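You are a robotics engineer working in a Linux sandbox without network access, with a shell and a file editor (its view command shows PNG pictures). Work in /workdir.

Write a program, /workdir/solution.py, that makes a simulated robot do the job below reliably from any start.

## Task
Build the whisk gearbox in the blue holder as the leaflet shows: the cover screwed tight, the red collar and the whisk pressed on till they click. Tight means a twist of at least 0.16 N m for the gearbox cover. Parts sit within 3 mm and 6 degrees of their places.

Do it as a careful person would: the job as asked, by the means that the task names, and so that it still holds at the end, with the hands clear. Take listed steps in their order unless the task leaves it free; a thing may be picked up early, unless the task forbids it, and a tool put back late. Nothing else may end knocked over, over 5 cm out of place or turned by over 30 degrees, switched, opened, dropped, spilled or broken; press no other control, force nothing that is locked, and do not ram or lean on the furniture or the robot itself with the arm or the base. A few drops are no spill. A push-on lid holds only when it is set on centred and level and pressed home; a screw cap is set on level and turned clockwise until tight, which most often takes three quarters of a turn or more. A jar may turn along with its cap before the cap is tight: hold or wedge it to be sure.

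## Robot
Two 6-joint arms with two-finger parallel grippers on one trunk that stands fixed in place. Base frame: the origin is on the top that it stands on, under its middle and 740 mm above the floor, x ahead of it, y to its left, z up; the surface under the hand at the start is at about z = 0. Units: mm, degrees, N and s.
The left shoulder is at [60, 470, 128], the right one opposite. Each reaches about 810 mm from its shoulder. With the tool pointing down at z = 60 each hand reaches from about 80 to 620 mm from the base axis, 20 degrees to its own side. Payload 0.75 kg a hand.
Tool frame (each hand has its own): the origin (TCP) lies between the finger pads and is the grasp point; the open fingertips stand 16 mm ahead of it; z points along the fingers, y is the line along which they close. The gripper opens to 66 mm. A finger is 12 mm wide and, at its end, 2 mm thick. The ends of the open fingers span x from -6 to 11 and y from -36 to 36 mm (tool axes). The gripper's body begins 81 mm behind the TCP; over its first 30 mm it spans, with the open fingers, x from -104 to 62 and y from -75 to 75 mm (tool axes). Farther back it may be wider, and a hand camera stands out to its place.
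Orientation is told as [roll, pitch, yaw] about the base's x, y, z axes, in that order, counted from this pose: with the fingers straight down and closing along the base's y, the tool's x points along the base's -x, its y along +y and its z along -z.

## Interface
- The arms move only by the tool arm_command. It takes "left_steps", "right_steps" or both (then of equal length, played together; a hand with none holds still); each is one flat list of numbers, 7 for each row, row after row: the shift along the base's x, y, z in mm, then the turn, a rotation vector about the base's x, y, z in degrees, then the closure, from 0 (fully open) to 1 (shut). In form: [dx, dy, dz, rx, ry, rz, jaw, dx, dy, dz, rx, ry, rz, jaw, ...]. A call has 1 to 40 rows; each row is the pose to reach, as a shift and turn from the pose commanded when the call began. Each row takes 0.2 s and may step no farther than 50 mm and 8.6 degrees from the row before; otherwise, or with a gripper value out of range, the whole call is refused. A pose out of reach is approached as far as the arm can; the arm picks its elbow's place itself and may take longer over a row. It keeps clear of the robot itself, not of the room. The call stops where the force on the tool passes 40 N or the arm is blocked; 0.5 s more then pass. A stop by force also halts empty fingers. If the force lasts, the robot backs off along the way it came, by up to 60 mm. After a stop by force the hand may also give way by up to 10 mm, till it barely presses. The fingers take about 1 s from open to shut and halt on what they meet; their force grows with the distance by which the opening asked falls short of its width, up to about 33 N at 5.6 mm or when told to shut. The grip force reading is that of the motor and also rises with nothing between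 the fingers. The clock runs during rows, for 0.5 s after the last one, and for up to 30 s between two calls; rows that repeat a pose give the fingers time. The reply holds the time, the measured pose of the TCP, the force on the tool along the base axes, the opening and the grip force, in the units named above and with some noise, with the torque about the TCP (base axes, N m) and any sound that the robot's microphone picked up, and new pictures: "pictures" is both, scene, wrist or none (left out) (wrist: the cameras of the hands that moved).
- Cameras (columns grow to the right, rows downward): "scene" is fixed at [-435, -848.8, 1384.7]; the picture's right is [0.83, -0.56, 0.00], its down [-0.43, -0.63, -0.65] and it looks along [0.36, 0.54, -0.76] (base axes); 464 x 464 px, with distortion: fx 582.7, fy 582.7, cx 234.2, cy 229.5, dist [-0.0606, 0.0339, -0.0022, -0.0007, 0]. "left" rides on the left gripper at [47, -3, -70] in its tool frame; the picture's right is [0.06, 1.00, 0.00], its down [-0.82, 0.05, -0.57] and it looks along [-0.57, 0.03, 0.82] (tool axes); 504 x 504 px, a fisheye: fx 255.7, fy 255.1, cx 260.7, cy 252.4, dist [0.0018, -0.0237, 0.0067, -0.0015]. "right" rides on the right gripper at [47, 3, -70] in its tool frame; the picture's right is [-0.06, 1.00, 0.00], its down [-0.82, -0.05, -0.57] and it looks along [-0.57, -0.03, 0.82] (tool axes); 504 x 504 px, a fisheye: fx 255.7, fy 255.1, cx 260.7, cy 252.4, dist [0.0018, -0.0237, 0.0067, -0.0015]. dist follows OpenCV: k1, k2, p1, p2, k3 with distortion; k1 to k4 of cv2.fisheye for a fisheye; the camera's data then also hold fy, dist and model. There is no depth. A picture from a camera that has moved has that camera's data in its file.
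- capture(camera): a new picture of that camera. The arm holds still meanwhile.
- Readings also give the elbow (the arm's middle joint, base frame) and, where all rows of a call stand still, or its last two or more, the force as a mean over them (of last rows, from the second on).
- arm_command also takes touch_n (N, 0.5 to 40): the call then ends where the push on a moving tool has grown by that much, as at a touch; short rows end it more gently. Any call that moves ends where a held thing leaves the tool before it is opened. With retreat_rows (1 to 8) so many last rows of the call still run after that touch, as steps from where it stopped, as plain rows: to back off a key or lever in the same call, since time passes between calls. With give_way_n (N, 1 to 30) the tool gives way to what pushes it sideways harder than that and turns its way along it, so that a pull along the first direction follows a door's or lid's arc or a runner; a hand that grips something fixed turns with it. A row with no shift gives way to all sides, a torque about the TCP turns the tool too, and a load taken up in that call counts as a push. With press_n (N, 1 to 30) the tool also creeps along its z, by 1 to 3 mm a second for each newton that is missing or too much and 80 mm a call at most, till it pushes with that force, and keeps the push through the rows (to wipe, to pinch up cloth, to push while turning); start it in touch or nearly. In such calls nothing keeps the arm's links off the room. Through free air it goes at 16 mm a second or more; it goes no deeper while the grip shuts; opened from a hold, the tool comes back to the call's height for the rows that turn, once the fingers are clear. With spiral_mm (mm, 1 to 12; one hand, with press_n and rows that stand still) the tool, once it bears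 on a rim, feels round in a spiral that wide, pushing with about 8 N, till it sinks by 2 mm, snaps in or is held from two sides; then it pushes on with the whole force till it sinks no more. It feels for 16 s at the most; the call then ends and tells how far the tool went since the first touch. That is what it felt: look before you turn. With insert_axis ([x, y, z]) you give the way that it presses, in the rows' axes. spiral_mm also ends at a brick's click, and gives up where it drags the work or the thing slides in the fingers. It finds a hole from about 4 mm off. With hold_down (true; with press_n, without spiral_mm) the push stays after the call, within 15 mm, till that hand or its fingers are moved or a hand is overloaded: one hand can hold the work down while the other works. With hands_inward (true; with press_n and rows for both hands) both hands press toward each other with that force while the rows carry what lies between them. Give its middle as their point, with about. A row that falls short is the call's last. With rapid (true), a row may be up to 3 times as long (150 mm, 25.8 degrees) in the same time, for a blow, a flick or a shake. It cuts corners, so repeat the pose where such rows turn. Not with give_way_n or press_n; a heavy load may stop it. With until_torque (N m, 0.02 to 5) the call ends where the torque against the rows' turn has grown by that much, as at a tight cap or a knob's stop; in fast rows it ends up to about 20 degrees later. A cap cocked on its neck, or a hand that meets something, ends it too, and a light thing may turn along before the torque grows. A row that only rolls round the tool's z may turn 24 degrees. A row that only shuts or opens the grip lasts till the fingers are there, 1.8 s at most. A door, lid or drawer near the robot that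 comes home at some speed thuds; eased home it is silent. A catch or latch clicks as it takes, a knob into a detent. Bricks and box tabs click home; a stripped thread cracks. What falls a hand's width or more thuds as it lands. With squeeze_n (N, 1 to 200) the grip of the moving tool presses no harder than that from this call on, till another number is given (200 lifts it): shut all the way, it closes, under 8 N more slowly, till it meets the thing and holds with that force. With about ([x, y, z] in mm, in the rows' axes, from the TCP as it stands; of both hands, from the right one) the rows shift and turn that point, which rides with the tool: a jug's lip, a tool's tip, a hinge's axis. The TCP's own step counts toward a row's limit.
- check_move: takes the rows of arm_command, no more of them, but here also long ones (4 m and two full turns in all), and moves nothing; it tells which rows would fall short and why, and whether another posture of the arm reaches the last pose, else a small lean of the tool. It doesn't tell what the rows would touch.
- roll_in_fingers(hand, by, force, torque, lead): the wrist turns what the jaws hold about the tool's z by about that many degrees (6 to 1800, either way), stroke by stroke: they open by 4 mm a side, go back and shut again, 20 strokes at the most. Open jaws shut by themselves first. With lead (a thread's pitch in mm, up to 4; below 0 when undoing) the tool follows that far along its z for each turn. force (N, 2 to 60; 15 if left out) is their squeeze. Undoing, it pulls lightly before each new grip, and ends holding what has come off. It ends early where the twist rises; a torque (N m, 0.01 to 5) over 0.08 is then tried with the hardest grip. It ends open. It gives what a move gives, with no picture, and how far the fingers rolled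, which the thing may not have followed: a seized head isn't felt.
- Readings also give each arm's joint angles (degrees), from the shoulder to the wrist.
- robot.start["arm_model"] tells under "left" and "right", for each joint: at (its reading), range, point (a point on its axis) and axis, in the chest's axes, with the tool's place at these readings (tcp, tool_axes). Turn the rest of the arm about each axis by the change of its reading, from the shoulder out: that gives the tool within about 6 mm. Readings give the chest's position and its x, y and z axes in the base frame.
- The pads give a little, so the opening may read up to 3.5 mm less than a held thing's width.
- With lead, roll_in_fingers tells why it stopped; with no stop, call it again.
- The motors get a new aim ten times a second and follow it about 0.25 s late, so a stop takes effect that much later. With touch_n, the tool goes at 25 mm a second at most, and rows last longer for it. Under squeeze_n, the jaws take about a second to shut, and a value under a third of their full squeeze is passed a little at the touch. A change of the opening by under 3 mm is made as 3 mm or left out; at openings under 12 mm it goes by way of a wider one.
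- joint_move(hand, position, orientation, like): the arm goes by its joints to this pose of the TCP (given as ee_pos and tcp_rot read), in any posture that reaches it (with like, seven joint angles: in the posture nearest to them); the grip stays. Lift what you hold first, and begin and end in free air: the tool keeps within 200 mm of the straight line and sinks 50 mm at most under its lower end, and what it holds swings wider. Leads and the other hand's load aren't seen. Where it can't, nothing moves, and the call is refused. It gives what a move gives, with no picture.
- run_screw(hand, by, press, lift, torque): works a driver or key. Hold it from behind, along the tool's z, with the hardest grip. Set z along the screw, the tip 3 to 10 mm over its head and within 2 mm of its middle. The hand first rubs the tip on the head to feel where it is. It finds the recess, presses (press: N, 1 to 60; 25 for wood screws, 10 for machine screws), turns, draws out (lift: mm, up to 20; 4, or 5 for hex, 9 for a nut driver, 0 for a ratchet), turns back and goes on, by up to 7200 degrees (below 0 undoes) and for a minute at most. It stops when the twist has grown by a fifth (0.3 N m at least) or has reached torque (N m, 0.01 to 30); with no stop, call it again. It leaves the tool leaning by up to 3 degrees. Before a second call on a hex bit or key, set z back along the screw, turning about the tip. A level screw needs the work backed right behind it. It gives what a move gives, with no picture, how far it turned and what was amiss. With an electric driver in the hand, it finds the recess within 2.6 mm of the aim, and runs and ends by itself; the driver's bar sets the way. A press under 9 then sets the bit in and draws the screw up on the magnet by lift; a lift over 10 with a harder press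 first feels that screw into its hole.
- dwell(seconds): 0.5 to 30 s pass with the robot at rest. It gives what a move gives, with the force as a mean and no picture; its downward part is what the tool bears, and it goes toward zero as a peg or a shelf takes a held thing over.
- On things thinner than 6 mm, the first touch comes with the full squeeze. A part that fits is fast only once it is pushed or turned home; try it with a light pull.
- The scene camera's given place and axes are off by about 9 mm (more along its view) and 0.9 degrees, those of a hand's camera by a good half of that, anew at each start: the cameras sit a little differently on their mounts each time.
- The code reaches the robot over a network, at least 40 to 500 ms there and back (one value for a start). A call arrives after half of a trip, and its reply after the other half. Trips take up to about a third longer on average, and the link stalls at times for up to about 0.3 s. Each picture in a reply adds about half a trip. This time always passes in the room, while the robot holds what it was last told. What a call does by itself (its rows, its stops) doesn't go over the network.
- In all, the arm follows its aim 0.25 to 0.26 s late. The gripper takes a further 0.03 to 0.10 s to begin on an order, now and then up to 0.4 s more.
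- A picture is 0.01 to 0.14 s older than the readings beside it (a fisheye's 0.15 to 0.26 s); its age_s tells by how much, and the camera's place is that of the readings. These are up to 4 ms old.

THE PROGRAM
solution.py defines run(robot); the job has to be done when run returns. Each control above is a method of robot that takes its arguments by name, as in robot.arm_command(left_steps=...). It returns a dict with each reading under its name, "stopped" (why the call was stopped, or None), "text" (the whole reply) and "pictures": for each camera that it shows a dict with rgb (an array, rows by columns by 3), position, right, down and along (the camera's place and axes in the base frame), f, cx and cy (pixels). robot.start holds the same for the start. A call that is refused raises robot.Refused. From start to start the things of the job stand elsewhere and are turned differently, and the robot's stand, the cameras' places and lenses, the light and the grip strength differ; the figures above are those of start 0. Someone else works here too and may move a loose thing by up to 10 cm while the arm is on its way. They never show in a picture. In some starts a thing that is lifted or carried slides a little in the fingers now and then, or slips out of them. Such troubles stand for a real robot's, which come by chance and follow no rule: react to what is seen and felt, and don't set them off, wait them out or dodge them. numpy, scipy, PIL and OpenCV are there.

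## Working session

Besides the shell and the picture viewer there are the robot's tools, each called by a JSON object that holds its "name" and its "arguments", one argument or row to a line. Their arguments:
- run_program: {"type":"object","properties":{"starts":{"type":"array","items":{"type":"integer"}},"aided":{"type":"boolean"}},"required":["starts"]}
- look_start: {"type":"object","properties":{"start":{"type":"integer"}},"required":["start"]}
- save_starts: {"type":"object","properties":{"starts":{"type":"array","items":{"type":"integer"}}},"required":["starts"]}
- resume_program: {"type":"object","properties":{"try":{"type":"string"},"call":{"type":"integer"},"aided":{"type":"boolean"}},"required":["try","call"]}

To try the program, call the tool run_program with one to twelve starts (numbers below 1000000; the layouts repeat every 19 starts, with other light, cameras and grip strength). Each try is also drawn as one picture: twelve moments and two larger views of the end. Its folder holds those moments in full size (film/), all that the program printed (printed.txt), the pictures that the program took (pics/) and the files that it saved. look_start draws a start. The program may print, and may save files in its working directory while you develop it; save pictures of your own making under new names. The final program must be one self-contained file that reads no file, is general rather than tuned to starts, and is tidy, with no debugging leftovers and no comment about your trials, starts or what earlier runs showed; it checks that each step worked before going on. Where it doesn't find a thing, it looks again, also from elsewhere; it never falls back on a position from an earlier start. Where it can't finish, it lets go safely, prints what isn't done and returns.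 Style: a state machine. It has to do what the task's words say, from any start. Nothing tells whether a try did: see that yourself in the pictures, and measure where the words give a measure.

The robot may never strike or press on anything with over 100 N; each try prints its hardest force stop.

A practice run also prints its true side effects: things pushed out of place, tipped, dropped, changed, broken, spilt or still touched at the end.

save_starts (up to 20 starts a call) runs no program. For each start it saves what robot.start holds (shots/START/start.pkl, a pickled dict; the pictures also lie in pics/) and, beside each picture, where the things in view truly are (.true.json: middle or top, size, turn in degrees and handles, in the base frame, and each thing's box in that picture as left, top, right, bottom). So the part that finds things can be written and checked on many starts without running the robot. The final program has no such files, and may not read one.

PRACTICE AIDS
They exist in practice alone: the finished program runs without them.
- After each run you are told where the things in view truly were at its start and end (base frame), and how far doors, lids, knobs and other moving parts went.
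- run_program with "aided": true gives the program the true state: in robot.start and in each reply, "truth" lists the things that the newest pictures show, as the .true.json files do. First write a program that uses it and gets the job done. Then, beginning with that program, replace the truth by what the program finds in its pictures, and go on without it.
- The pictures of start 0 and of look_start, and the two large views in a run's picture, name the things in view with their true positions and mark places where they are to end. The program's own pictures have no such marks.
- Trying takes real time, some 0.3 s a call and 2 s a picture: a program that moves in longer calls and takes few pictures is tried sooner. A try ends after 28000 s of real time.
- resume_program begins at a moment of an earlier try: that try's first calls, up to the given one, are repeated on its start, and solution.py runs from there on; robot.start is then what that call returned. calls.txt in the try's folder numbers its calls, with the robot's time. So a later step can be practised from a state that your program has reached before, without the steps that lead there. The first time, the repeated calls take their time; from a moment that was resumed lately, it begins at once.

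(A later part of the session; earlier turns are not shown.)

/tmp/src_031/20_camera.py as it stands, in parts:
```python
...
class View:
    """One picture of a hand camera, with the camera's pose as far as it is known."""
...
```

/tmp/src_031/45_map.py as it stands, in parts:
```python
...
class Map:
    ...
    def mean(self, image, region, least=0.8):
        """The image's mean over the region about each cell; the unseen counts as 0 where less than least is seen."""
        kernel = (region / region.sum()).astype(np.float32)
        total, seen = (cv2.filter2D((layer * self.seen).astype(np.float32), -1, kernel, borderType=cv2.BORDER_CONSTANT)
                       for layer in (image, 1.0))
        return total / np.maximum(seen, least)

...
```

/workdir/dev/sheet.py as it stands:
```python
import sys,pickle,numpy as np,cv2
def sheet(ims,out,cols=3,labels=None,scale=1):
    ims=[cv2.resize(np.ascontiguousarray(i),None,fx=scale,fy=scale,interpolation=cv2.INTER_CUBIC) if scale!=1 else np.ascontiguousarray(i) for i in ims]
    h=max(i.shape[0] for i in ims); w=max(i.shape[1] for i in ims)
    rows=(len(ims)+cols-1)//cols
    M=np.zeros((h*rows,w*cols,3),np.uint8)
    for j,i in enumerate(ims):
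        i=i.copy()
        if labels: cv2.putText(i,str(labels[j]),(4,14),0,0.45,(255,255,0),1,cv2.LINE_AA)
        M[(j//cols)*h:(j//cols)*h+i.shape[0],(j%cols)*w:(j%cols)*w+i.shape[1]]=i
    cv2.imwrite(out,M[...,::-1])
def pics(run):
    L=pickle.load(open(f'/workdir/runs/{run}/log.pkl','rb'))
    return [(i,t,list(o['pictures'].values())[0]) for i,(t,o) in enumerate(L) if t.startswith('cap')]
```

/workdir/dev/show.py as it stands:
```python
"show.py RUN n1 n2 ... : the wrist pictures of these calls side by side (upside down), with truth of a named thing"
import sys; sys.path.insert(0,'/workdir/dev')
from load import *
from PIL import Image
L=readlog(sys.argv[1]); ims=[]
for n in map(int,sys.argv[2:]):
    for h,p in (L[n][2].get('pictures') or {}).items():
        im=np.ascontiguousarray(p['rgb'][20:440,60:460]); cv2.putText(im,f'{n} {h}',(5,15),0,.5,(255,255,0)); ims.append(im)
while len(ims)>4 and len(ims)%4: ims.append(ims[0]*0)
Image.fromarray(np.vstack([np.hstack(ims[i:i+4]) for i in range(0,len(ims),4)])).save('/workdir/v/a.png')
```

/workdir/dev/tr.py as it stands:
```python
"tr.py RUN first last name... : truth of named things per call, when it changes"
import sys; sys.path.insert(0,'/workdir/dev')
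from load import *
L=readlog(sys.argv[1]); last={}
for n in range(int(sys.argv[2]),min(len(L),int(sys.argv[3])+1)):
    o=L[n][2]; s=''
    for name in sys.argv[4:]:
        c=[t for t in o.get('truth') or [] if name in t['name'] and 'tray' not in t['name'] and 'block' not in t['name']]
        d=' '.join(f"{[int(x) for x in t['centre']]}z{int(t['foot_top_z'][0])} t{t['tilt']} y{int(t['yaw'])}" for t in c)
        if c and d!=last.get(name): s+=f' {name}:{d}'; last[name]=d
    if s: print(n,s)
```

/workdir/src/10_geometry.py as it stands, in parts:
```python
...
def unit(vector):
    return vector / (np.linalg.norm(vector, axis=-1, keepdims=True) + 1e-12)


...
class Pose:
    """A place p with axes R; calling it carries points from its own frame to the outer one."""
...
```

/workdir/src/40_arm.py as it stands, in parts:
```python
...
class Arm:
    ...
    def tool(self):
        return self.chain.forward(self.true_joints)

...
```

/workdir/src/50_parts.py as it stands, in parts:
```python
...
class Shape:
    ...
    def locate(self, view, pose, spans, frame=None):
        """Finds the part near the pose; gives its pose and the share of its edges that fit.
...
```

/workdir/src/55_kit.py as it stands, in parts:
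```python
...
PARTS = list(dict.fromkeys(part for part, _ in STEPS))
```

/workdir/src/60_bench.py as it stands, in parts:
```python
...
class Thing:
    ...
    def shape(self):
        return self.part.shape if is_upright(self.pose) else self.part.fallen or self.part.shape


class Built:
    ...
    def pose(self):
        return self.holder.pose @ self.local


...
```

```bash
cd /workdir; grep -A22 'gearbox cove' runs/032_start8/out.txt | head -24 | cut -c1-210; python dev/tr.py 032_start8 228 265 cover 'gear base' deck spindle | cut -c1-250; sed -n '/^2[345][0-9] /p' runs/032_start8/moves.txt | cut -c1-130
```

```text
 231 t 579.7 approach   gearbox cove r op 66.0 F[ 1.2 -0.4  3.5] lean0 at[ 377.7 -399.     4. ] TRUE[379, -395, 38] z4 tilt0 yaw-79 presence0.79 
 232 t 582.9 close_in   gearbox cove r op 66.0 F[1.9 0.8 4.6] lean0 at[ 378.  -399.1    3.9] TRUE[379, -395, 38] z4 tilt0 yaw-79 presence0.63 
 234 t 586.7 grasp      gearbox cove r op 56.5 F[-2.2  0.5  6.3] lean0 held[ 3.4 -0.  48.3] TRUE[379, -394, 38] z4 tilt0 yaw-79  
 236 t 593.8 carry      gearbox cove r op 56.4 F[-1.4 -2.4  0.5] lean0 miss[ 0.6 -1.7 13.5] held[ 3.4 -0.  48.3] tilt0.5 TRUE[250, -91, 95] z61 tilt1 yaw-34  
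 238 t 597.5 aim        gearbox cove r op 56.2 F[2.3 3.3 3.1] miss[ 0.1 -0.   4.4] held[ 2.9  0.2 47.7] tilt0.1 TRUE[250, -90, 85] z51 tilt1 yaw-34  
 240 t 603.4 land       gearbox cove r op 56.2 F[ 0.5  0.7 16.5] miss[  1.1   1.7 -15.3] held[ 2.9  0.2 47.7] tilt0.7 TRUE[251, -89, 66] z32 tilt0 yaw-34  
 241 t 606.5 lift_again gearbox cove r op 56.2 F[-0.2  1.3 -6.9] miss[-0.4 -1.4  9.4] held[ 2.9  0.2 47.7] tilt0.3 TRUE[250, -92, 91] z56 tilt2 yaw-33  
 243 t 610.0 aim        gearbox cove r op 56.2 F[1.5 1.8 0.8] miss[-0.4 -0.5  1.7] held[ 3.3 -0.1 47.8] tilt0.2 TRUE[249, -91, 83] z48 tilt2 yaw-37  
 244 t 612.5 land       gearbox cove r op 56.1 F[ 0.4  2.  14.7] miss[ 1.7  1.6 -2.1] held[ 3.3 -0.1 47.8] tilt0.8 TRUE[251, -90, 80] z45 tilt1 yaw-36  
 245 t 615.1 lift_again gearbox cove r op 56.1 F[ 0.3 -0.1 -8. ] miss[-0.6 -1.  11.7] held[ 3.3 -0.1 47.8] tilt0.2 TRUE[249, -92, 93] z59 tilt1 yaw-36  
 247 t 619.1 aim        gearbox cove r op 56.1 F[-3.8 -8.1 -3.2] miss[ 0.2 -0.1  3.4] held[ 7.1 -0.1 47.1] tilt0.1 TRUE[252, -87, 85] z50 tilt1 yaw-28  
 248 t 621.8 land       gearbox cove r op 56.1 F[-1.6 -1.4 12.5] miss[ 1.4  2.5 -1.1] held[ 7.1 -0.1 47.1] tilt1.1 TRUE[253, -84, 80] z46 tilt1 yaw-28  
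 249 t 624.1 lift_again gearbox cove r op 56.1 F[ 0.5  1.2 -8.4] miss[ 0.2  0.1 12.9] held[ 7.1 -0.1 47.1] tilt0.1 TRUE[252, -87, 94] z59 tilt1 yaw-28  
 251 t 628.0 aim        gearbox cove r op 56.1 F[1.  1.5 2.2] miss[0.6 0.4 4.3] held[ 6.7 -0.  47.1] tilt0.2 TRUE[251, -89, 86] z51 tilt1 yaw-40  
 252 t 630.9 land       gearbox cove r op 56.1 F[-0.8 -1.4 17.6] miss[-0.3  1.6 -1.1] held[ 6.7 -0.  47.1] tilt0.9 TRUE[250, -88, 80] z46 tilt1 yaw-40  
 253 t 633.2 lift_again gearbox cove r op 56.1 F[-0.1  0.8 -7.3] miss[-0.9 -0.7 12.8] held[ 6.7 -0.  47.1] tilt0.2 TRUE[250, -90, 94] z59 tilt2 yaw-40  
 255 t 637.3 aim        gearbox cove r op 56.1 F[0.5 0.3 2.7] miss[-0.1  0.2  3.7] held[ 6.9  0.  46.8] tilt0.1 TRUE[252, -86, 85] z50 tilt2 yaw-24  
 256 t 640.0 land       gearbox cove r op 56.1 F[ 0.1  0.6 16.6] miss[ 0.8  1.8 -0.9] held[ 6.9  0.  46.8] tilt0.8 TRUE[253, -85, 80] z46 tilt1 yaw-24  
257 TROUBLE in lift_again the gearbox cover does not go on
 258 t 644.0 back_off   gearbox cove r op 56.1 F[ 0.6  1.9 -8.2] TRUE[252, -87, 95] z60 tilt1 yaw-23  
 264 t 661.1 put_down   gearbox cove r op 65.8 F[ 0.1  1.3 -5.4] lean3 at[ 180. -210.    0.] TRUE[181, -204, 60] z26 tilt0 yaw-30  
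 266 t 665.5 approach   gearbox cove r op 65.8 F[0.1 1.4 4.5] lean0 at[ 180. -210.    0.] TRUE[181, -204, 60] z26 tilt0 yaw-30 presence0.19 
 267 t 667.3 back_off   gearbox cove r op 65.8 F[0.1 0.6 4.3] TRUE[181, -204, 60] z26 tilt0 yaw-30  
 267 t 667.3 approach   gearbox cove r op 65.8 F[0.1 0.6 4.3] lean0 at[ 180. -210.    0.] TRUE[181, -204, 60] z26 tilt0 yaw-30  
228  cover:[379, -395, 38]z4 t0 y-79 gear base:[250, -90, 26]z6 t0 y-90 deck:[251, -89, 49]z36 t0 y-89 spindle:[250, -88, 73]z53 t0 y-79 [250, -88, 79]z75 t0 y-123
234  cover:[379, -394, 38]z4 t0 y-79
236  cover:[250, -91, 95]z61 t1 y-34
237  cover:[250, -91, 87]z52 t1 y-34 spindle:[250, -88, 73]z52 t0 y-79 [250, -88, 79]z75 t0 y-123
238  cover:[250, -90, 85]z51 t1 y-34 deck:[250, -90, 49]z36 t0 y-90 spindle:[250, -89, 73]z53 t0 y-80 [250, -88, 79]z75 t0 y-124
239  cover:[250, -91, 71]z36 t1 y-34 spindle:[250, -89, 73]z53 t0 y-80 [250, -89, 79]z75 t0 y-124
240  cover:[251, -89, 66]z32 t0 y-34 gear base:[251, -90, 26]z6 t0 y-90 spindle:[251, -89, 73]z53 t0 y-80 [251, -89, 79]z75 t0 y-123
241  cover:[250, -92, 91]z56 t2 y-33 gear base:[250, -91, 50]z30 t2 y-89 deck:[250, -92, 74]z60 t2 y-89 spindle:[249, -92, 97]z76 t2 y-79 [249, -92, 103]z99 t2 y-123
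242  cover:[250, -92, 84]z49 t2 y-37 gear base:[250, -91, 44]z23 t2 y-93 deck:[250, -92, 67]z53 t2 y-93 spindle:[249, -91, 91]z70 t2 y-83 [249, -92, 97]z92 t2 y-127
243  cover:[249, -91, 83]z48 t2 y-37 gear base:[249, -90, 43]z22 t2 y-93 deck:[249, -91, 66]z52 t2 y-93 spindle:[249, -91, 90]z69 t2 y-83 [249, -91, 96]z91 t2 y-127
244  cover:[251, -90, 80]z45 t1 y-36 gear base:[250, -89, 40]z19 t1 y-93 deck:[250, -90, 63]z49 t1 y-93 spindle:[251, -89, 87]z66 t1 y-83 [251, -90, 93]z88 t1 y-126
245  cover:[249, -92, 93]z59 t1 y-36 gear base:[248, -92, 53]z33 t1 y-93 deck:[248, -92, 76]z63 t1 y-93 spindle:[249, -92, 100]z79 t1 y-82 [249, -92, 106]z102 t1 y-126
246  cover:[250, -91, 88]z53 t1 y-28 gear base:[249, -91, 47]z27 t1 y-85 deck:[249, -91, 71]z57 t1 y-85 spindle:[250, -91, 94]z74 t1 y-74 [250, -91, 100]z96 t1 y-118
247  cover:[252, -87, 85]z50 t1 y-28 gear base:[252, -86, 44]z24 t1 y-84 deck:[252, -87, 68]z54 t1 y-84 spindle:[252, -86, 91]z71 t1 y-74 [252, -86, 97]z93 t1 y-118
248  cover:[253, -84, 80]z46 t1 y-28 gear base:[252, -85, 40]z20 t1 y-84 deck:[252, -85, 63]z50 t1 y-84 spindle:[253, -84, 87]z67 t1 y-74 [253, -84, 93]z89 t1 y-118
249  cover:[252, -87, 94]z59 t1 y-28 gear base:[251, -87, 54]z33 t1 y-84 deck:[252, -87, 77]z63 t1 y-84 spindle:[252, -86, 101]z80 t1 y-74 [252, -86, 107]z102 t1 y-118
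250  cover:[252, -88, 89]z55 t1 y-40 gear base:[251, -88, 49]z28 t1 y-96 deck:[251, -88, 72]z59 t1 y-96 spindle:[252, -87, 96]z75 t1 y-86 [252, -87, 102]z98 t1 y-130
251  cover:[251, -89, 86]z51 t1 y-40 gear base:[250, -89, 45]z25 t1 y-97 deck:[251, -89, 69]z55 t1 y-96 spindle:[251, -88, 92]z72 t1 y-86 [251, -88, 98]z94 t1 y-130
252  cover:[250, -88, 80]z46 t1 y-40 gear base:[250, -88, 40]z20 t1 y-97 deck:[250, -88, 63]z50 t1 y-96 spindle:[250, -87, 87]z67 t1 y-86 [250, -87, 93]z89 t1 y-130
253  cover:[250, -90, 94]z59 t2 y-40 gear base:[249, -90, 54]z33 t2 y-97 deck:[250, -90, 77]z63 t2 y-97 spindle:[250, -89, 101]z80 t2 y-86 [250, -89, 107]z102 t2 y-130
254  cover:[252, -85, 88]z53 t2 y-24 gear base:[251, -86, 47]z27 t2 y-81 deck:[251, -86, 71]z57 t2 y-80 spindle:[251, -85, 94]z74 t2 y-70 [252, -85, 100]z96 t2 y-114
255  cover:[252, -86, 85]z50 t2 y-24 gear base:[251, -87, 44]z23 t2 y-81 deck:[252, -87, 68]z54 t2 y-80 spindle:[252, -85, 91]z70 t2 y-70 [252, -85, 97]z93 t2 y-114
256  cover:[253, -85, 80]z46 t1 y-24 gear base:[252, -85, 40]z20 t1 y-81 deck:[252, -85, 63]z50 t1 y-80 spindle:[252, -84, 87]z67 t1 y-70 [253, -84, 93]z89 t1 y-114
257  cover:[252, -87, 94]z59 t2 y-24 gear base:[251, -88, 54]z33 t2 y-80 deck:[251, -88, 77]z63 t2 y-80 spindle:[252, -86, 101]z80 t2 y-70 [252, -87, 107]z102 t2 y-114
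258  cover:[252, -87, 95]z60 t1 y-23 gear base:[251, -88, 54]z34 t1 y-80 deck:[252, -87, 78]z64 t1 y-80 spindle:[252, -86, 101]z80 t1 y-70 [252, -86, 107]z103 t1 y-114
259  gear base:[251, -87, 55]z34 t1 y-80 spindle:[252, -86, 102]z81 t1 y-70 [252, -86, 108]z103 t1 y-114
260  cover:[181, -204, 61]z26 t2 y-31 gear base:[180, -205, 21]z-1 t2 y-88 deck:[181, -204, 44]z29 t2 y-88 spindle:[181, -203, 67]z46 t2 y-77 [181, -203, 73]z69 t2 y-121
261  cover:[181, -204, 60]z26 t0 y-30 gear base:[181, -204, 20]z0 t0 y-87 deck:[181, -204, 43]z30 t0 y-87 spindle:[181, -203, 67]z46 t0 y-77 [181, -204, 73]z69 t0 y-120
262  spindle:[181, -203, 67]z47 t0 y-77 [181, -204, 73]z69 t0 y-120
263  spindle:[181, -204, 67]z47 t0 y-76 [181, -204, 73]z69 t0 y-120
231 r 10 goal [ 378.6 -396.1   99.6] err [-0.7  0.8  2.4  0.3 -0.4 -0.2] F [ 1.2 -0.4  3.5] op 66.0 q [ 13.4  -1.3 116.5   0.6  64
232 r 8 goal [ 381.7 -398.    64.6] err [-0.1  0.7  1.4  0.1 -0.3 -0. ] F [1.9 0.8 4.6] op 66.0 q [ 13.1   2.7 119.4   0.7  57.1  
233 r 4 goal [ 381.9 -398.1   52.5] err [-0.5  0.5  0.9  0.1 -0.3  0.1] F [1.7 0.8 3.6] op 66.0 q [ 13.1   4.1 120.5   0.7  54.7  
236 r 25 goal [253.1 -89.1 118.3] err [ 0.7 -1.3 -4.5 -0.5  0.1  0.1] F [-1.4 -2.4  0.5] op 56.4 q [63.4 15.9 90.9  0.4 73.2  1.4]
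237 r 3 goal [252.9 -89.5 106.7] err [ 0.6 -0.3  0.1 -0.1  0.2  0.1] F [2.  2.3 5.5] op 56.4 q [63.3 16.4 91.9  0.4 71.9  1.4]  
238 r 1 goal [253.1 -89.6 103.2] err [ 0.1  0.1  0.8 -0.1 -0.   0.1] F [2.3 3.3 3.1] op 56.2 q [63.5 16.4 92.1  0.2 71.3  1.6]  
239 r 8 goal [253.1 -89.6  89.7] err [ 0.  -0.1 -0.2 -0.  -0.1 -0.3] F [0.9 2.4 3.4] op 56.2 q [63.5 17.2 93.8  0.2 68.7  2. ] {'c
240 r 7 goal [253.1 -89.6  76.7] err [ 1.   0.9  7.4  0.7 -0.2 -0.5] F [ 0.5  0.7 16.5] op 56.2 q [63.4 17.4 94.7  0.4 67.   2. ] 
241 r 8 goal [253.1 -89.6 113.7] err [-0.3 -1.2 -4.6 -0.3  0.1 -0. ] F [-0.2  1.3 -6.9] op 56.2 q [63.4 16.  91.8  0.3 72.3  1.6] 
242 r 2 goal [252.8 -90.1 103.9] err [ 0.3 -0.8 -1.6 -0.3  0.   0. ] F [-1.1 -2.  -1. ] op 56.2 q [63.4 16.3 92.6  0.2 71.1  5.5] 
243 r 1 goal [252.8 -89.8 101.8] err [-0.4 -0.3 -0.4 -0.2 -0.   0.1] F [1.5 1.8 0.8] op 56.2 q [63.6 16.4 92.6  0.2 70.9  5.7]  
244 r 6 goal [252.8 -89.8  89.8] err [ 1.6  1.2  7.9  0.8 -0.4 -0.1] F [ 0.4  2.  14.7] op 56.1 q [63.4 16.4 93.4  0.3 69.1  5.6] 
245 r 5 goal [252.8 -89.8 113.8] err [-0.5 -1.  -2.3  0.   0.2 -0.1] F [ 0.3 -0.1 -8. ] op 56.1 q [63.4 15.7 91.7  0.5 72.4  5.6] 
246 r 3 goal [253.1 -88.9 104.7] err [ 0.2 -0.9  0.5 -0.3  0.1 -0.2] F [-0.2 -1.   0.3] op 56.1 q [63.4 16.4 91.8  0.3 71.9 -2.3] 
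247 r 2 goal [255.  -85.  102.6] err [ 0.1 -0.1 -0.1  0.  -0.1  0. ] F [-3.8 -8.1 -3.2] op 56.1 q [63.5 17.2 91.2  0.2 71.3 -2.4] 
248 r 7 goal [255.  -85.   89.1] err [ 1.1  1.8  8.9  1.  -0.4 -0. ] F [-1.6 -1.4 12.5] op 56.1 q [63.4 17.2 92.   0.4 69.4 -2.4] 
249 r 4 goal [255.  -85.  113.1] err [ 0.2 -0.  -1.   0.1 -0.  -0.1] F [ 0.5  1.2 -8.4] op 56.1 q [63.5 16.7 90.   0.3 72.9 -2.3] 
250 r 3 goal [255.  -87.8 104.7] err [ 0.5  1.3  2.3  0.2 -0.1  0.1] F [ 4.8  8.7 -1.7] op 56.1 q [63.4 16.6 91.1  0.3 71.7  9.4] 
251 r 2 goal [254.8 -87.9 102.6] err [ 0.5  0.3  0.8  0.1 -0.1 -0.2] F [1.  1.5 2.2] op 56.1 q [63.3 16.7 91.7  0.4 71.2  9.7]  
252 r 8 goal [254.8 -87.9  89.1] err [-0.3  0.8  8.9  0.8 -0.4 -0.1] F [-0.8 -1.4 17.6] op 56.1 q [63.5 16.6 92.9  0.3 69.3  9.7] 
253 r 4 goal [254.8 -87.9 113.1] err [-0.8 -0.5 -1.2 -0.2  0.1 -0. ] F [-0.1  0.8 -7.3] op 56.1 q [63.4 16.2 90.8  0.3 72.9  9.6] 
254 r 4 goal [255.  -84.7 104.7] err [-0.1  0.8  0.3  0.2  0.2  0.1] F [-3.  -6.1 -1.9] op 56.1 q [63.4 17.2 90.6  0.7 71.8 -6.6] 
255 r 2 goal [255.  -84.6 102.3] err [-0.1  0.2  0.2 -0.   0.1 -0.1] F [0.5 0.3 2.7] op 56.1 q [63.5 17.4 90.9  0.3 71.5 -6.3]  
256 r 7 goal [255.  -84.6  88.8] err [ 0.5  1.   9.4  0.8 -0.4  0. ] F [ 0.1  0.6 16.6] op 56.1 q [63.5 17.3 92.   0.3 69.6 -6.4] 
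257 r 4 goal [255.  -84.6 112.8] err [-0.  -0.6 -1.2 -0.3  0.   0.1] F [ 1.1  0.9 -8.4] op 56.1 q [63.5 16.8 89.9  0.2 73.2 -6.5] 
```

```bash
cd /workdir; cat > dev/t_size.py <<'E'
import sys; sys.path.insert(0,'/workdir/dev')
from load import *
def unpack(d):
    v=View.__new__(View); v.rgb=d['rgb'].astype(np.float32); v.smooth=cv2.GaussianBlur(v.rgb,(0,0),.6); v.focal,v.centre,v.lens,v.clear=d['focal'],d['centre'],d['lens'],d['clear']; v.pose=Pose(*d['pose']); v.tool=Pose(*d['tool']); return v
RECS=sum([pickle.load(open(f,'rb')) for f in sorted(glob.glob('/tmp/grab*.pkl'))],[])
def free(shape,v,pose,off=0):
    sight=unit(v.pose.p-pose(shape.face[2]*Z)); p=pose+sight*off/sight[2]
    for _ in range(3): p=shape.locate(v,p,(1,1,9))[0]
    return p.p[2]-pose.p[2]
if __name__=='__main__':
  for k,part in enumerate(PARTS[:-1]):
    rows=[]
    for r in RECS:
        if r['part']!=k: continue
        v,h=unpack(r['close']),unpack(r['hand'])
        rows.append((r['err'],free(part.shape,v,Pose(*r['thing'])),free(part.shape,h,h.tool@Pose(*r['held'])),sum(r['close']['matched'])))
    a=np.array(rows); print(part.name,len(a),'err',a[:,0].mean().round(1),a[:,0].std().round(1),'| close-err',(a[:,1]-a[:,0]).mean().round(1),(a[:,1]-a[:,0]).std().round(1),'| hand-err',(a[:,2]-a[:,0]).mean().round(1),(a[:,2]-a[:,0]).std().round(1))
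    if len(a)<14: print(a.T.round(1))
E
python dev/t_size.py
```

```text
brass pinion 11 err 1.0 2.8 | close-err 4.9 1.7 | hand-err 5.2 1.6
[[  2.5   8.4  -0.7  -2.4  -2.1  -0.4   1.5   1.3   2.8  -0.4   0.2]
 [  5.8  11.5   7.8   2.1   4.9   6.1   6.1   5.6   7.4   2.5   4.4]
 [  5.9  12.8   5.    6.5   4.6   5.8   4.9   4.9   8.6   4.1   4.3]
 [  0.    0.    0.  100.    0.    0.    0.   58.    0.   83.    0. ]]
white planet gear 30 err 0.7 0.5 | close-err -4.4 2.3 | hand-err -1.9 1.6
yellow bell gear 11 err -0.6 1.4 | close-err 0.7 1.3 | hand-err 0.4 0.4
[[  0.2   1.    0.1  -0.2  -0.4  -0.8  -1.1  -4.6  -0.1  -0.1  -0.5]
 [  0.1   0.3   0.3  -0.2  -0.    0.1   0.3  -0.1   0.3  -0.1   0.2]
 [  0.    0.9   0.1   0.   -0.2   0.   -0.1  -3.6   0.4   0.2   0.1]
 [ 64.   89.   40.   29.   28.   68.   24.  114.    0.   82.   69. ]]
pin deck 10 err -0.9 1.2 | close-err 2.0 1.4 | hand-err 1.2 0.5
[[-0.6 -0.2 -0.5 -0.3 -1.  -0.6 -0.4 -4.4 -0.6 -0.6]
 [ 0.7  1.   1.4  0.8 -0.1  1.1  1.3  1.5  1.7  1.3]
 [ 0.7  1.   1.   0.6 -0.   0.5  0.2 -2.1  0.9  0.1]
 [91.  86.  45.  43.  29.  57.  46.  86.  79.  53. ]]
black planet gear 29 err 0.3 0.5 | close-err 2.1 1.0 | hand-err -0.8 1.6
spindle gear 9 err -0.2 0.5 | close-err 0.2 1.0 | hand-err 0.5 0.5
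[[-0.1  0.4 -0.3  0.5 -0.3 -0.2 -1.1 -0.7  0.2]
 [-1.   0.1  0.2 -0.2  0.7 -0.6  0.7  0.7 -0.5]
 [ 0.3 -0.1  0.3  1.2  0.1  0.2 -0.1  0.3  0.1]
 [20.  85.  28.  18.  28.  59.  58.  36.  59. ]]
brass bush 9 err 0.4 0.7 | close-err 1.4 0.9 | hand-err 0.5 3.3
[[ 0.5  0.9  0.1 -1.1  1.5  0.5  0.4  0.7  0.3]
 [ 1.4  1.6  1.5  2.4  2.9  3.   0.7  1.9  1.4]
 [-7.3  1.2  1.9  0.6  3.6  5.1  1.1 -0.1  2.2]
 [14.  14.  15.  34.  14.  16.  40.  35.  17. ]]
spindle bearing 8 err 0.8 0.5 | close-err -1.4 0.5 | hand-err -0.9 0.5
[[ 1.2  0.  -0.1  0.8  1.6  1.3  0.8  0.9]
 [-0.6 -0.5 -1.4 -0.3 -0.8 -0.4  0.  -0.5]
 [-0.  -0.  -0.4 -0.   0.1 -0.1 -0.  -0.2]
 [18.  19.  18.  22.  20.  18.  15.  20. ]]
gearbox cover 8 err -0.2 2.3 | close-err 0.1 2.3 | hand-err 0.5 2.6
[[ 0.7  0.4  0.7  0.7  0.2  1.2  0.8 -6.2]
 [-0.3  0.1 -0.3 -0.1  0.1  0.1 -0.6 -0. ]
 [ 2.1 -0.5  0.  -2.   0.2  2.2  0.3  0.4]
 [62.  22.  28.  26.  23.  26.  66.  20. ]]
nose collar 7 err -0.1 0.6 | close-err 1.4 1.0 | hand-err 1.4 0.3
[[-0.3 -0.7  1.3  0.2 -0.7 -0.3 -0.4]
 [ 0.9  0.8  0.4  3.   0.9  1.6  1.5]
 [ 0.8  1.3  2.6  1.3  0.3  1.5  1. ]
 [14.  17.  21.  15.  21.  21.  40. ]]
```

```bash
cd /workdir; grep -E 'yellow bell|pin deck' runs/032_start6/out.txt | cut -c1-190 | head -22; echo; grep -A14 'brass bush' runs/032_start11/out.txt | head -14 | cut -c1-230; python dev/tr.py 032_start11 210 232 bush spindle| cut -c1-200; sed -n '/^2[12][0-9] /p' runs/032_start11/moves.txt | cut -c1-110; python dev/show.py 032_start11 213 215 216 218 219 220 221 222 225 226 227 228
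```

```text
  92 t 238.6 approach   yellow bell  r op 63.0 F[0.2 0.6 4.1] lean0 at[ 186.4 -246.3    3.9] TRUE[188, -247, 17] z4 tilt0 yaw-82 presence0.91 
  93 t 241.0 close_in   yellow bell  r op 63.0 F[0.1 0.1 3.4] lean0 at[ 186.8 -246.2    3.9] TRUE[188, -247, 17] z4 tilt0 yaw-82 presence0.91 
  95 t 244.7 grasp      yellow bell  r op 43.9 F[2.2 1.7 7.3] lean0 held[ 3.7 -0.1 21.5] TRUE[188, -247, 17] z4 tilt0 yaw-82  
  97 t 249.2 carry      yellow bell  r op 43.7 F[-0.3  0.6  2.9] lean0 miss[-1.9 -0.1 14.2] held[ 3.7 -0.1 21.5] tilt0.4 TRUE[198, -40, 70] z56 tilt1 yaw-97  
  98 t 251.3 aim        yellow bell  r op 43.7 F[-3.4 -8.2  0.9] miss[0.3 0.6 5. ] held[ 7.   0.3 22. ] tilt0.1 TRUE[202, -37, 61] z47 tilt1 yaw-97  
  99 t 254.3 land       yellow bell  r op 43.9 F[-0.4  1.8 18.8] miss[ 1.2  2.  -1.2] held[ 7.   0.3 22. ] tilt1.0 TRUE[203, -35, 55] z37 tilt8 yaw-97  
 100 t 256.4 lift_again yellow bell  r op 43.9 F[ 0.1  2.4 -5.3] miss[ 0.5 -0.1 13.3] held[ 7.   0.3 22. ] tilt0.3 TRUE[202, -37, 69] z51 tilt9 yaw-97  
100 TROUBLE in aim the yellow bell gear has tilted in the fingers
 101 t 257.9 back_off   yellow bell  r op 43.9 F[ 1.3  1.1 -4.1] TRUE[202, -37, 70] z52 tilt9 yaw-97  
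 107 t 273.9 put_down   yellow bell  r op 58.9 F[ 1.6  0.5 -4.8] lean0 at[ 425. -280.    0.] TRUE[430, -279, 13] z0 tilt0 yaw-127  
 109 t 278.1 approach   yellow bell  r op 62.8 F[ 8.   3.5 -0.6] lean0 at[ 429.2 -278.1    0.1] TRUE[430, -279, 13] z0 tilt0 yaw-127 presence0.97 
 110 t 280.5 close_in   yellow bell  r op 62.8 F[-3.2 -1.9  2. ] lean1 at[ 429.1 -278.2    0.1] TRUE[430, -279, 13] z0 tilt0 yaw-127 presence0.97 
 112 t 284.0 grasp      yellow bell  r op 43.9 F[1.5 1.6 5.9] lean0 held[ 4.1 -0.2 21.5] TRUE[430, -279, 13] z0 tilt0 yaw-127  
 114 t 289.8 carry      yellow bell  r op 43.9 F[0.5 0.6 2.4] lean0 miss[-0.5 -0.8 18.2] held[ 4.1 -0.2 21.5] tilt0.1 TRUE[199, -41, 78] z65 tilt0 yaw-112  
 117 t 294.6 aim        yellow bell  r op 43.9 F[ 2.4 10.5 -0.4] miss[ 0.5 -0.5  2.3] held[ 4.5 -0.1 21.1] tilt0.2 TRUE[200, -40, 61] z48 tilt0 yaw-112  
 119 t 298.8 land       yellow bell  r op 43.9 F[ 0.3 -0.9  9.6] miss[  0.5  -0.4 -10. ] held[ 4.5 -0.1 21.1] tilt0.2 TRUE[200, -40, 49] z36 tilt0 yaw-112  
 122 t 304.8 release    yellow bell  r op 53.8 F[ 0.2  1.5 -4.9] TRUE[200, -40, 49] z36 tilt0 yaw-112 yell[ 0.4 -0.2  0.1]fit1.00 showing0.94 
 124 t 311.2 approach   pin deck     r op 65.9 F[-0.2  0.9  4. ] lean0 at[ 200.9 -345.7    4.1] TRUE[201, -346, 17] z4 tilt0 yaw-82 presence0.80 
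 125 t 313.4 close_in   pin deck     r op 65.9 F[-0.6  1.6  3.8] lean0 at[ 200.7 -345.3    4.3] TRUE[201, -346, 17] z4 tilt0 yaw-82 presence0.89 
 127 t 317.2 grasp      pin deck     r op 50.0 F[2.  2.9 2.9] lean0 held[ 3.8 -0.1 22.8] TRUE[201, -345, 17] z4 tilt0 yaw-82  
 129 t 323.0 carry      pin deck     r op 49.9 F[-1.4  0.5  3. ] lean0 miss[-2.4  0.1 17. ] held[ 3.8 -0.1 22.8] tilt0.5 TRUE[196, -40, 79] z65 tilt1 yaw-91  
 133 t 328.8 aim        pin deck     r op 49.9 F[ 0.2 -2.8  0.5] miss[-0.7 -0.2  1.4] held[ 7.1  0.  23.7] tilt0.2 TRUE[200, -39, 63] z49 tilt1 yaw-90  

 210 t 489.6 approach   brass bush   l op 33.2 F[ 0.8 -0.7  3.5] lean12 at[343.7 322.1   4.1] TRUE[350, 323, 9] z4 tilt0 yaw-91 presence0.83 
 211 t 491.7 close_in   brass bush   l op 33.2 F[ 2.4 -1.4  3.7] lean12 at[343.6 322.2   4.1] TRUE[350, 323, 9] z4 tilt0 yaw-91 presence0.76 
 213 t 495.3 grasp      brass bush   l op 13.9 F[ 2.2 -0.7  5.6] lean12 held[ 2.5  0.  18. ] TRUE[350, 323, 9] z4 tilt0 yaw-90  
 215 t 502.2 carry      brass bush   l op 13.9 F[  3.2 -11.2   2.3] lean11 miss[-1.6 -0.5 18.6] held[ 2.5  0.  18. ] tilt0.7 TRUE[248, 10, 116] z112 tilt1 yaw165  
 219 t 508.5 aim        brass bush   l op 13.9 F[  3.4 -10.5   1.8] miss[-0.3  0.1  2.8] held[ 8.3 -0.1 19.2] tilt0.1 TRUE[249, 6, 101] z96 tilt0 yaw165 spin[1.2 0.8 0. ]fit0.71 
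 221 t 515.1 land       brass bush   l op 13.9 F[ 0.9 -4.5  5.7] miss[ -0.   -2.7 -20.3] held[ 8.3 -0.1 19.2] tilt1.4 TRUE[248, 3, 78] z70 tilt89 yaw165  
 222 t 518.2 lift_again brass bush   l op 13.9 F[-4.7 15.3 -2.9] miss[ 0.7  0.4 12.4] held[ 8.3 -0.1 19.2] tilt0.5 TRUE[250, 6, 112] z104 tilt91 yaw165  
222 TROUBLE in aim the brass bush has tilted in the fingers
 223 t 519.7 back_off   brass bush   l op 13.9 F[-4.2 14.  -3.4] TRUE[250, 5, 112] z105 tilt91 yaw165  
 229 t 535.7 put_down   brass bush   l op 28.8 F[-1.4  0.1 -5.4] lean12 at[425. 280.   0.] TRUE[440, 282, 7] z0 tilt90 yaw-90  
 231 t 539.8 approach   brass bush   l op 32.9 F[ 0.6 -0.5  3.3] lean12 at[425. 280.   0.] TRUE[440, 282, 7] z0 tilt90 yaw-90 presence0.02 
 232 t 541.3 back_off   brass bush   l op 32.9 F[ 1.1 -0.1  2.2] TRUE[440, 282, 7] z0 tilt90 yaw-90  
 232 t 541.3 approach   brass bush   l op 32.9 F[ 1.1 -0.1  2.2] lean12 at[425. 280.   0.] TRUE[440, 282, 7] z0 tilt90 yaw-90  
 244 t 575.5 search     [('gearbox', [348, -264, 4]), ('nose co', [338, 192, 4]), ('spindle', [339, 257, 4]), ('wire wh', [425, 41, 5]), ('brass b', [202, -11, 0])]
210  bush:[350, 323, 9]z4 t0 y-91 spindle:[251, 11, 73]z53 t0 y-76 [348, 258, 8]z4 t0 y-91
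213  bush:[350, 323, 9]z4 t0 y-90
215  bush:[248, 10, 116]z112 t1 y165
216  bush:[251, 10, 101]z96 t0 y165
217  bush:[252, 6, 98]z94 t0 y165
218  bush:[250, 6, 106]z102 t1 y165
219  bush:[249, 6, 101]z96 t0 y165
220  bush:[249, 4, 95]z88 t20 y165
221  bush:[248, 3, 78]z70 t89 y165 spindle:[251, 12, 73]z52 t0 y-76 [348, 258, 8]z4 t0 y-91
222  bush:[250, 6, 112]z104 t91 y165 spindle:[250, 13, 73]z53 t0 y-77 [348, 258, 8]z4 t0 y-91
223  bush:[250, 5, 112]z105 t91 y165
225  bush:[439, 281, 34]z26 t90 y-90
226  bush:[440, 281, 12]z5 t89 y-90
228  bush:[440, 282, 7]z0 t90 y-90
210 l 10 goal [353.8 322.4  49.3] err [-1.4 -1.   1.3  0.4 -0.2  0.1] F [ 0.8 -0.7  3.5] op 33.2 q [ 26.3  11.
211 l 4 goal [353.5 322.1  33.7] err [-0.4 -0.3  1.2  0.4 -0.1  0.1] F [ 2.4 -1.4  3.7] op 33.2 q [ 26.2  13.2
212 l 4 goal [350.9 322.2  22. ] err [ 0.3 -0.3  0.6  0.2  0.1  0.3] F [ 1.2 -0.8  4. ] op 33.2 q [ 26.2  14.4
215 l 26 goal [245.3   2.5 128. ] err [-1.5 -0.4  0.7 -0.4  0.6 -0.4] F [  3.2 -11.2   2.3] op 13.9 q [ 73.1  
216 l 4 goal [246.    1.2 118.4] err [ 0.9  0.4 -5.2  0.5  0.3 -0. ] F [-0.9  3.5  0.8] op 13.9 q [ 73.   41.1
217 l 2 goal [245.2  -2.5 112.8] err [ 2.4  0.2 -1.9  0.1  0.1 -0.1] F [-4. 14. -2.] op 13.9 q [ 73.1  41.8  4
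218 l 3 goal [245.2  -2.5 117.1] err [ 0.   0.2  1.5  0.1 -0.2 -0.2] F [ 2.  -7.6 -0.9] op 13.9 q [ 73.4  41.4
219 l 2 goal [245.2  -2.5 113.9] err [-0.3  0.2 -1.  -0.1 -0.  -0. ] F [  3.4 -10.5   1.8] op 13.9 q [ 73.4  4
220 l 7 goal [245.2  -2.5 100.1] err [-0.5 -1.4  5.7 -0.6 -0.1  0.1] F [ 1.  -6.8 13.9] op 13.9 q [ 73.4  41.3
221 l 14 goal [245.2  -2.5  79.1] err [-0.7 -1.3  2.3 -0.5 -0.1  0.1] F [ 0.9 -4.5  5.7] op 13.9 q [ 73.5  41.
222 l 9 goal [245.1  -2.5 124.1] err [ 0.8  0.2 -1.7  0.5  0.2  0. ] F [-4.7 15.3 -2.9] op 13.9 q [ 73.3  42.7
225 l 26 goal [441.2 280.   37. ] err [-1.5  0.1  1.8  0.3 -0.1  0.4] F [ 1.8 -1.4  2.9] op 13.9 q [26.5 28.2 
226 l 12 goal [441.2 280.   16. ] err [-0.6  0.2  1.6  0.4 -0.3  0.4] F [ 2.1 -0.6  6.7] op 13.9 q [26.6 30.1 
227 l 1 goal [440.6 280.2  17.6] err [-0.   0.  -0.   0.1  0.  -0. ] F [-1.2  0.6  5.6] op 13.9 q [26.6 30.1 8
229 l 8 goal [448.4 284.9  52.1] err [-0.8  0.2 -0.7  0.6  0.1 -0.1] F [-1.4  0.1 -5.4] op 28.8 q [26.1 28.6 8
```

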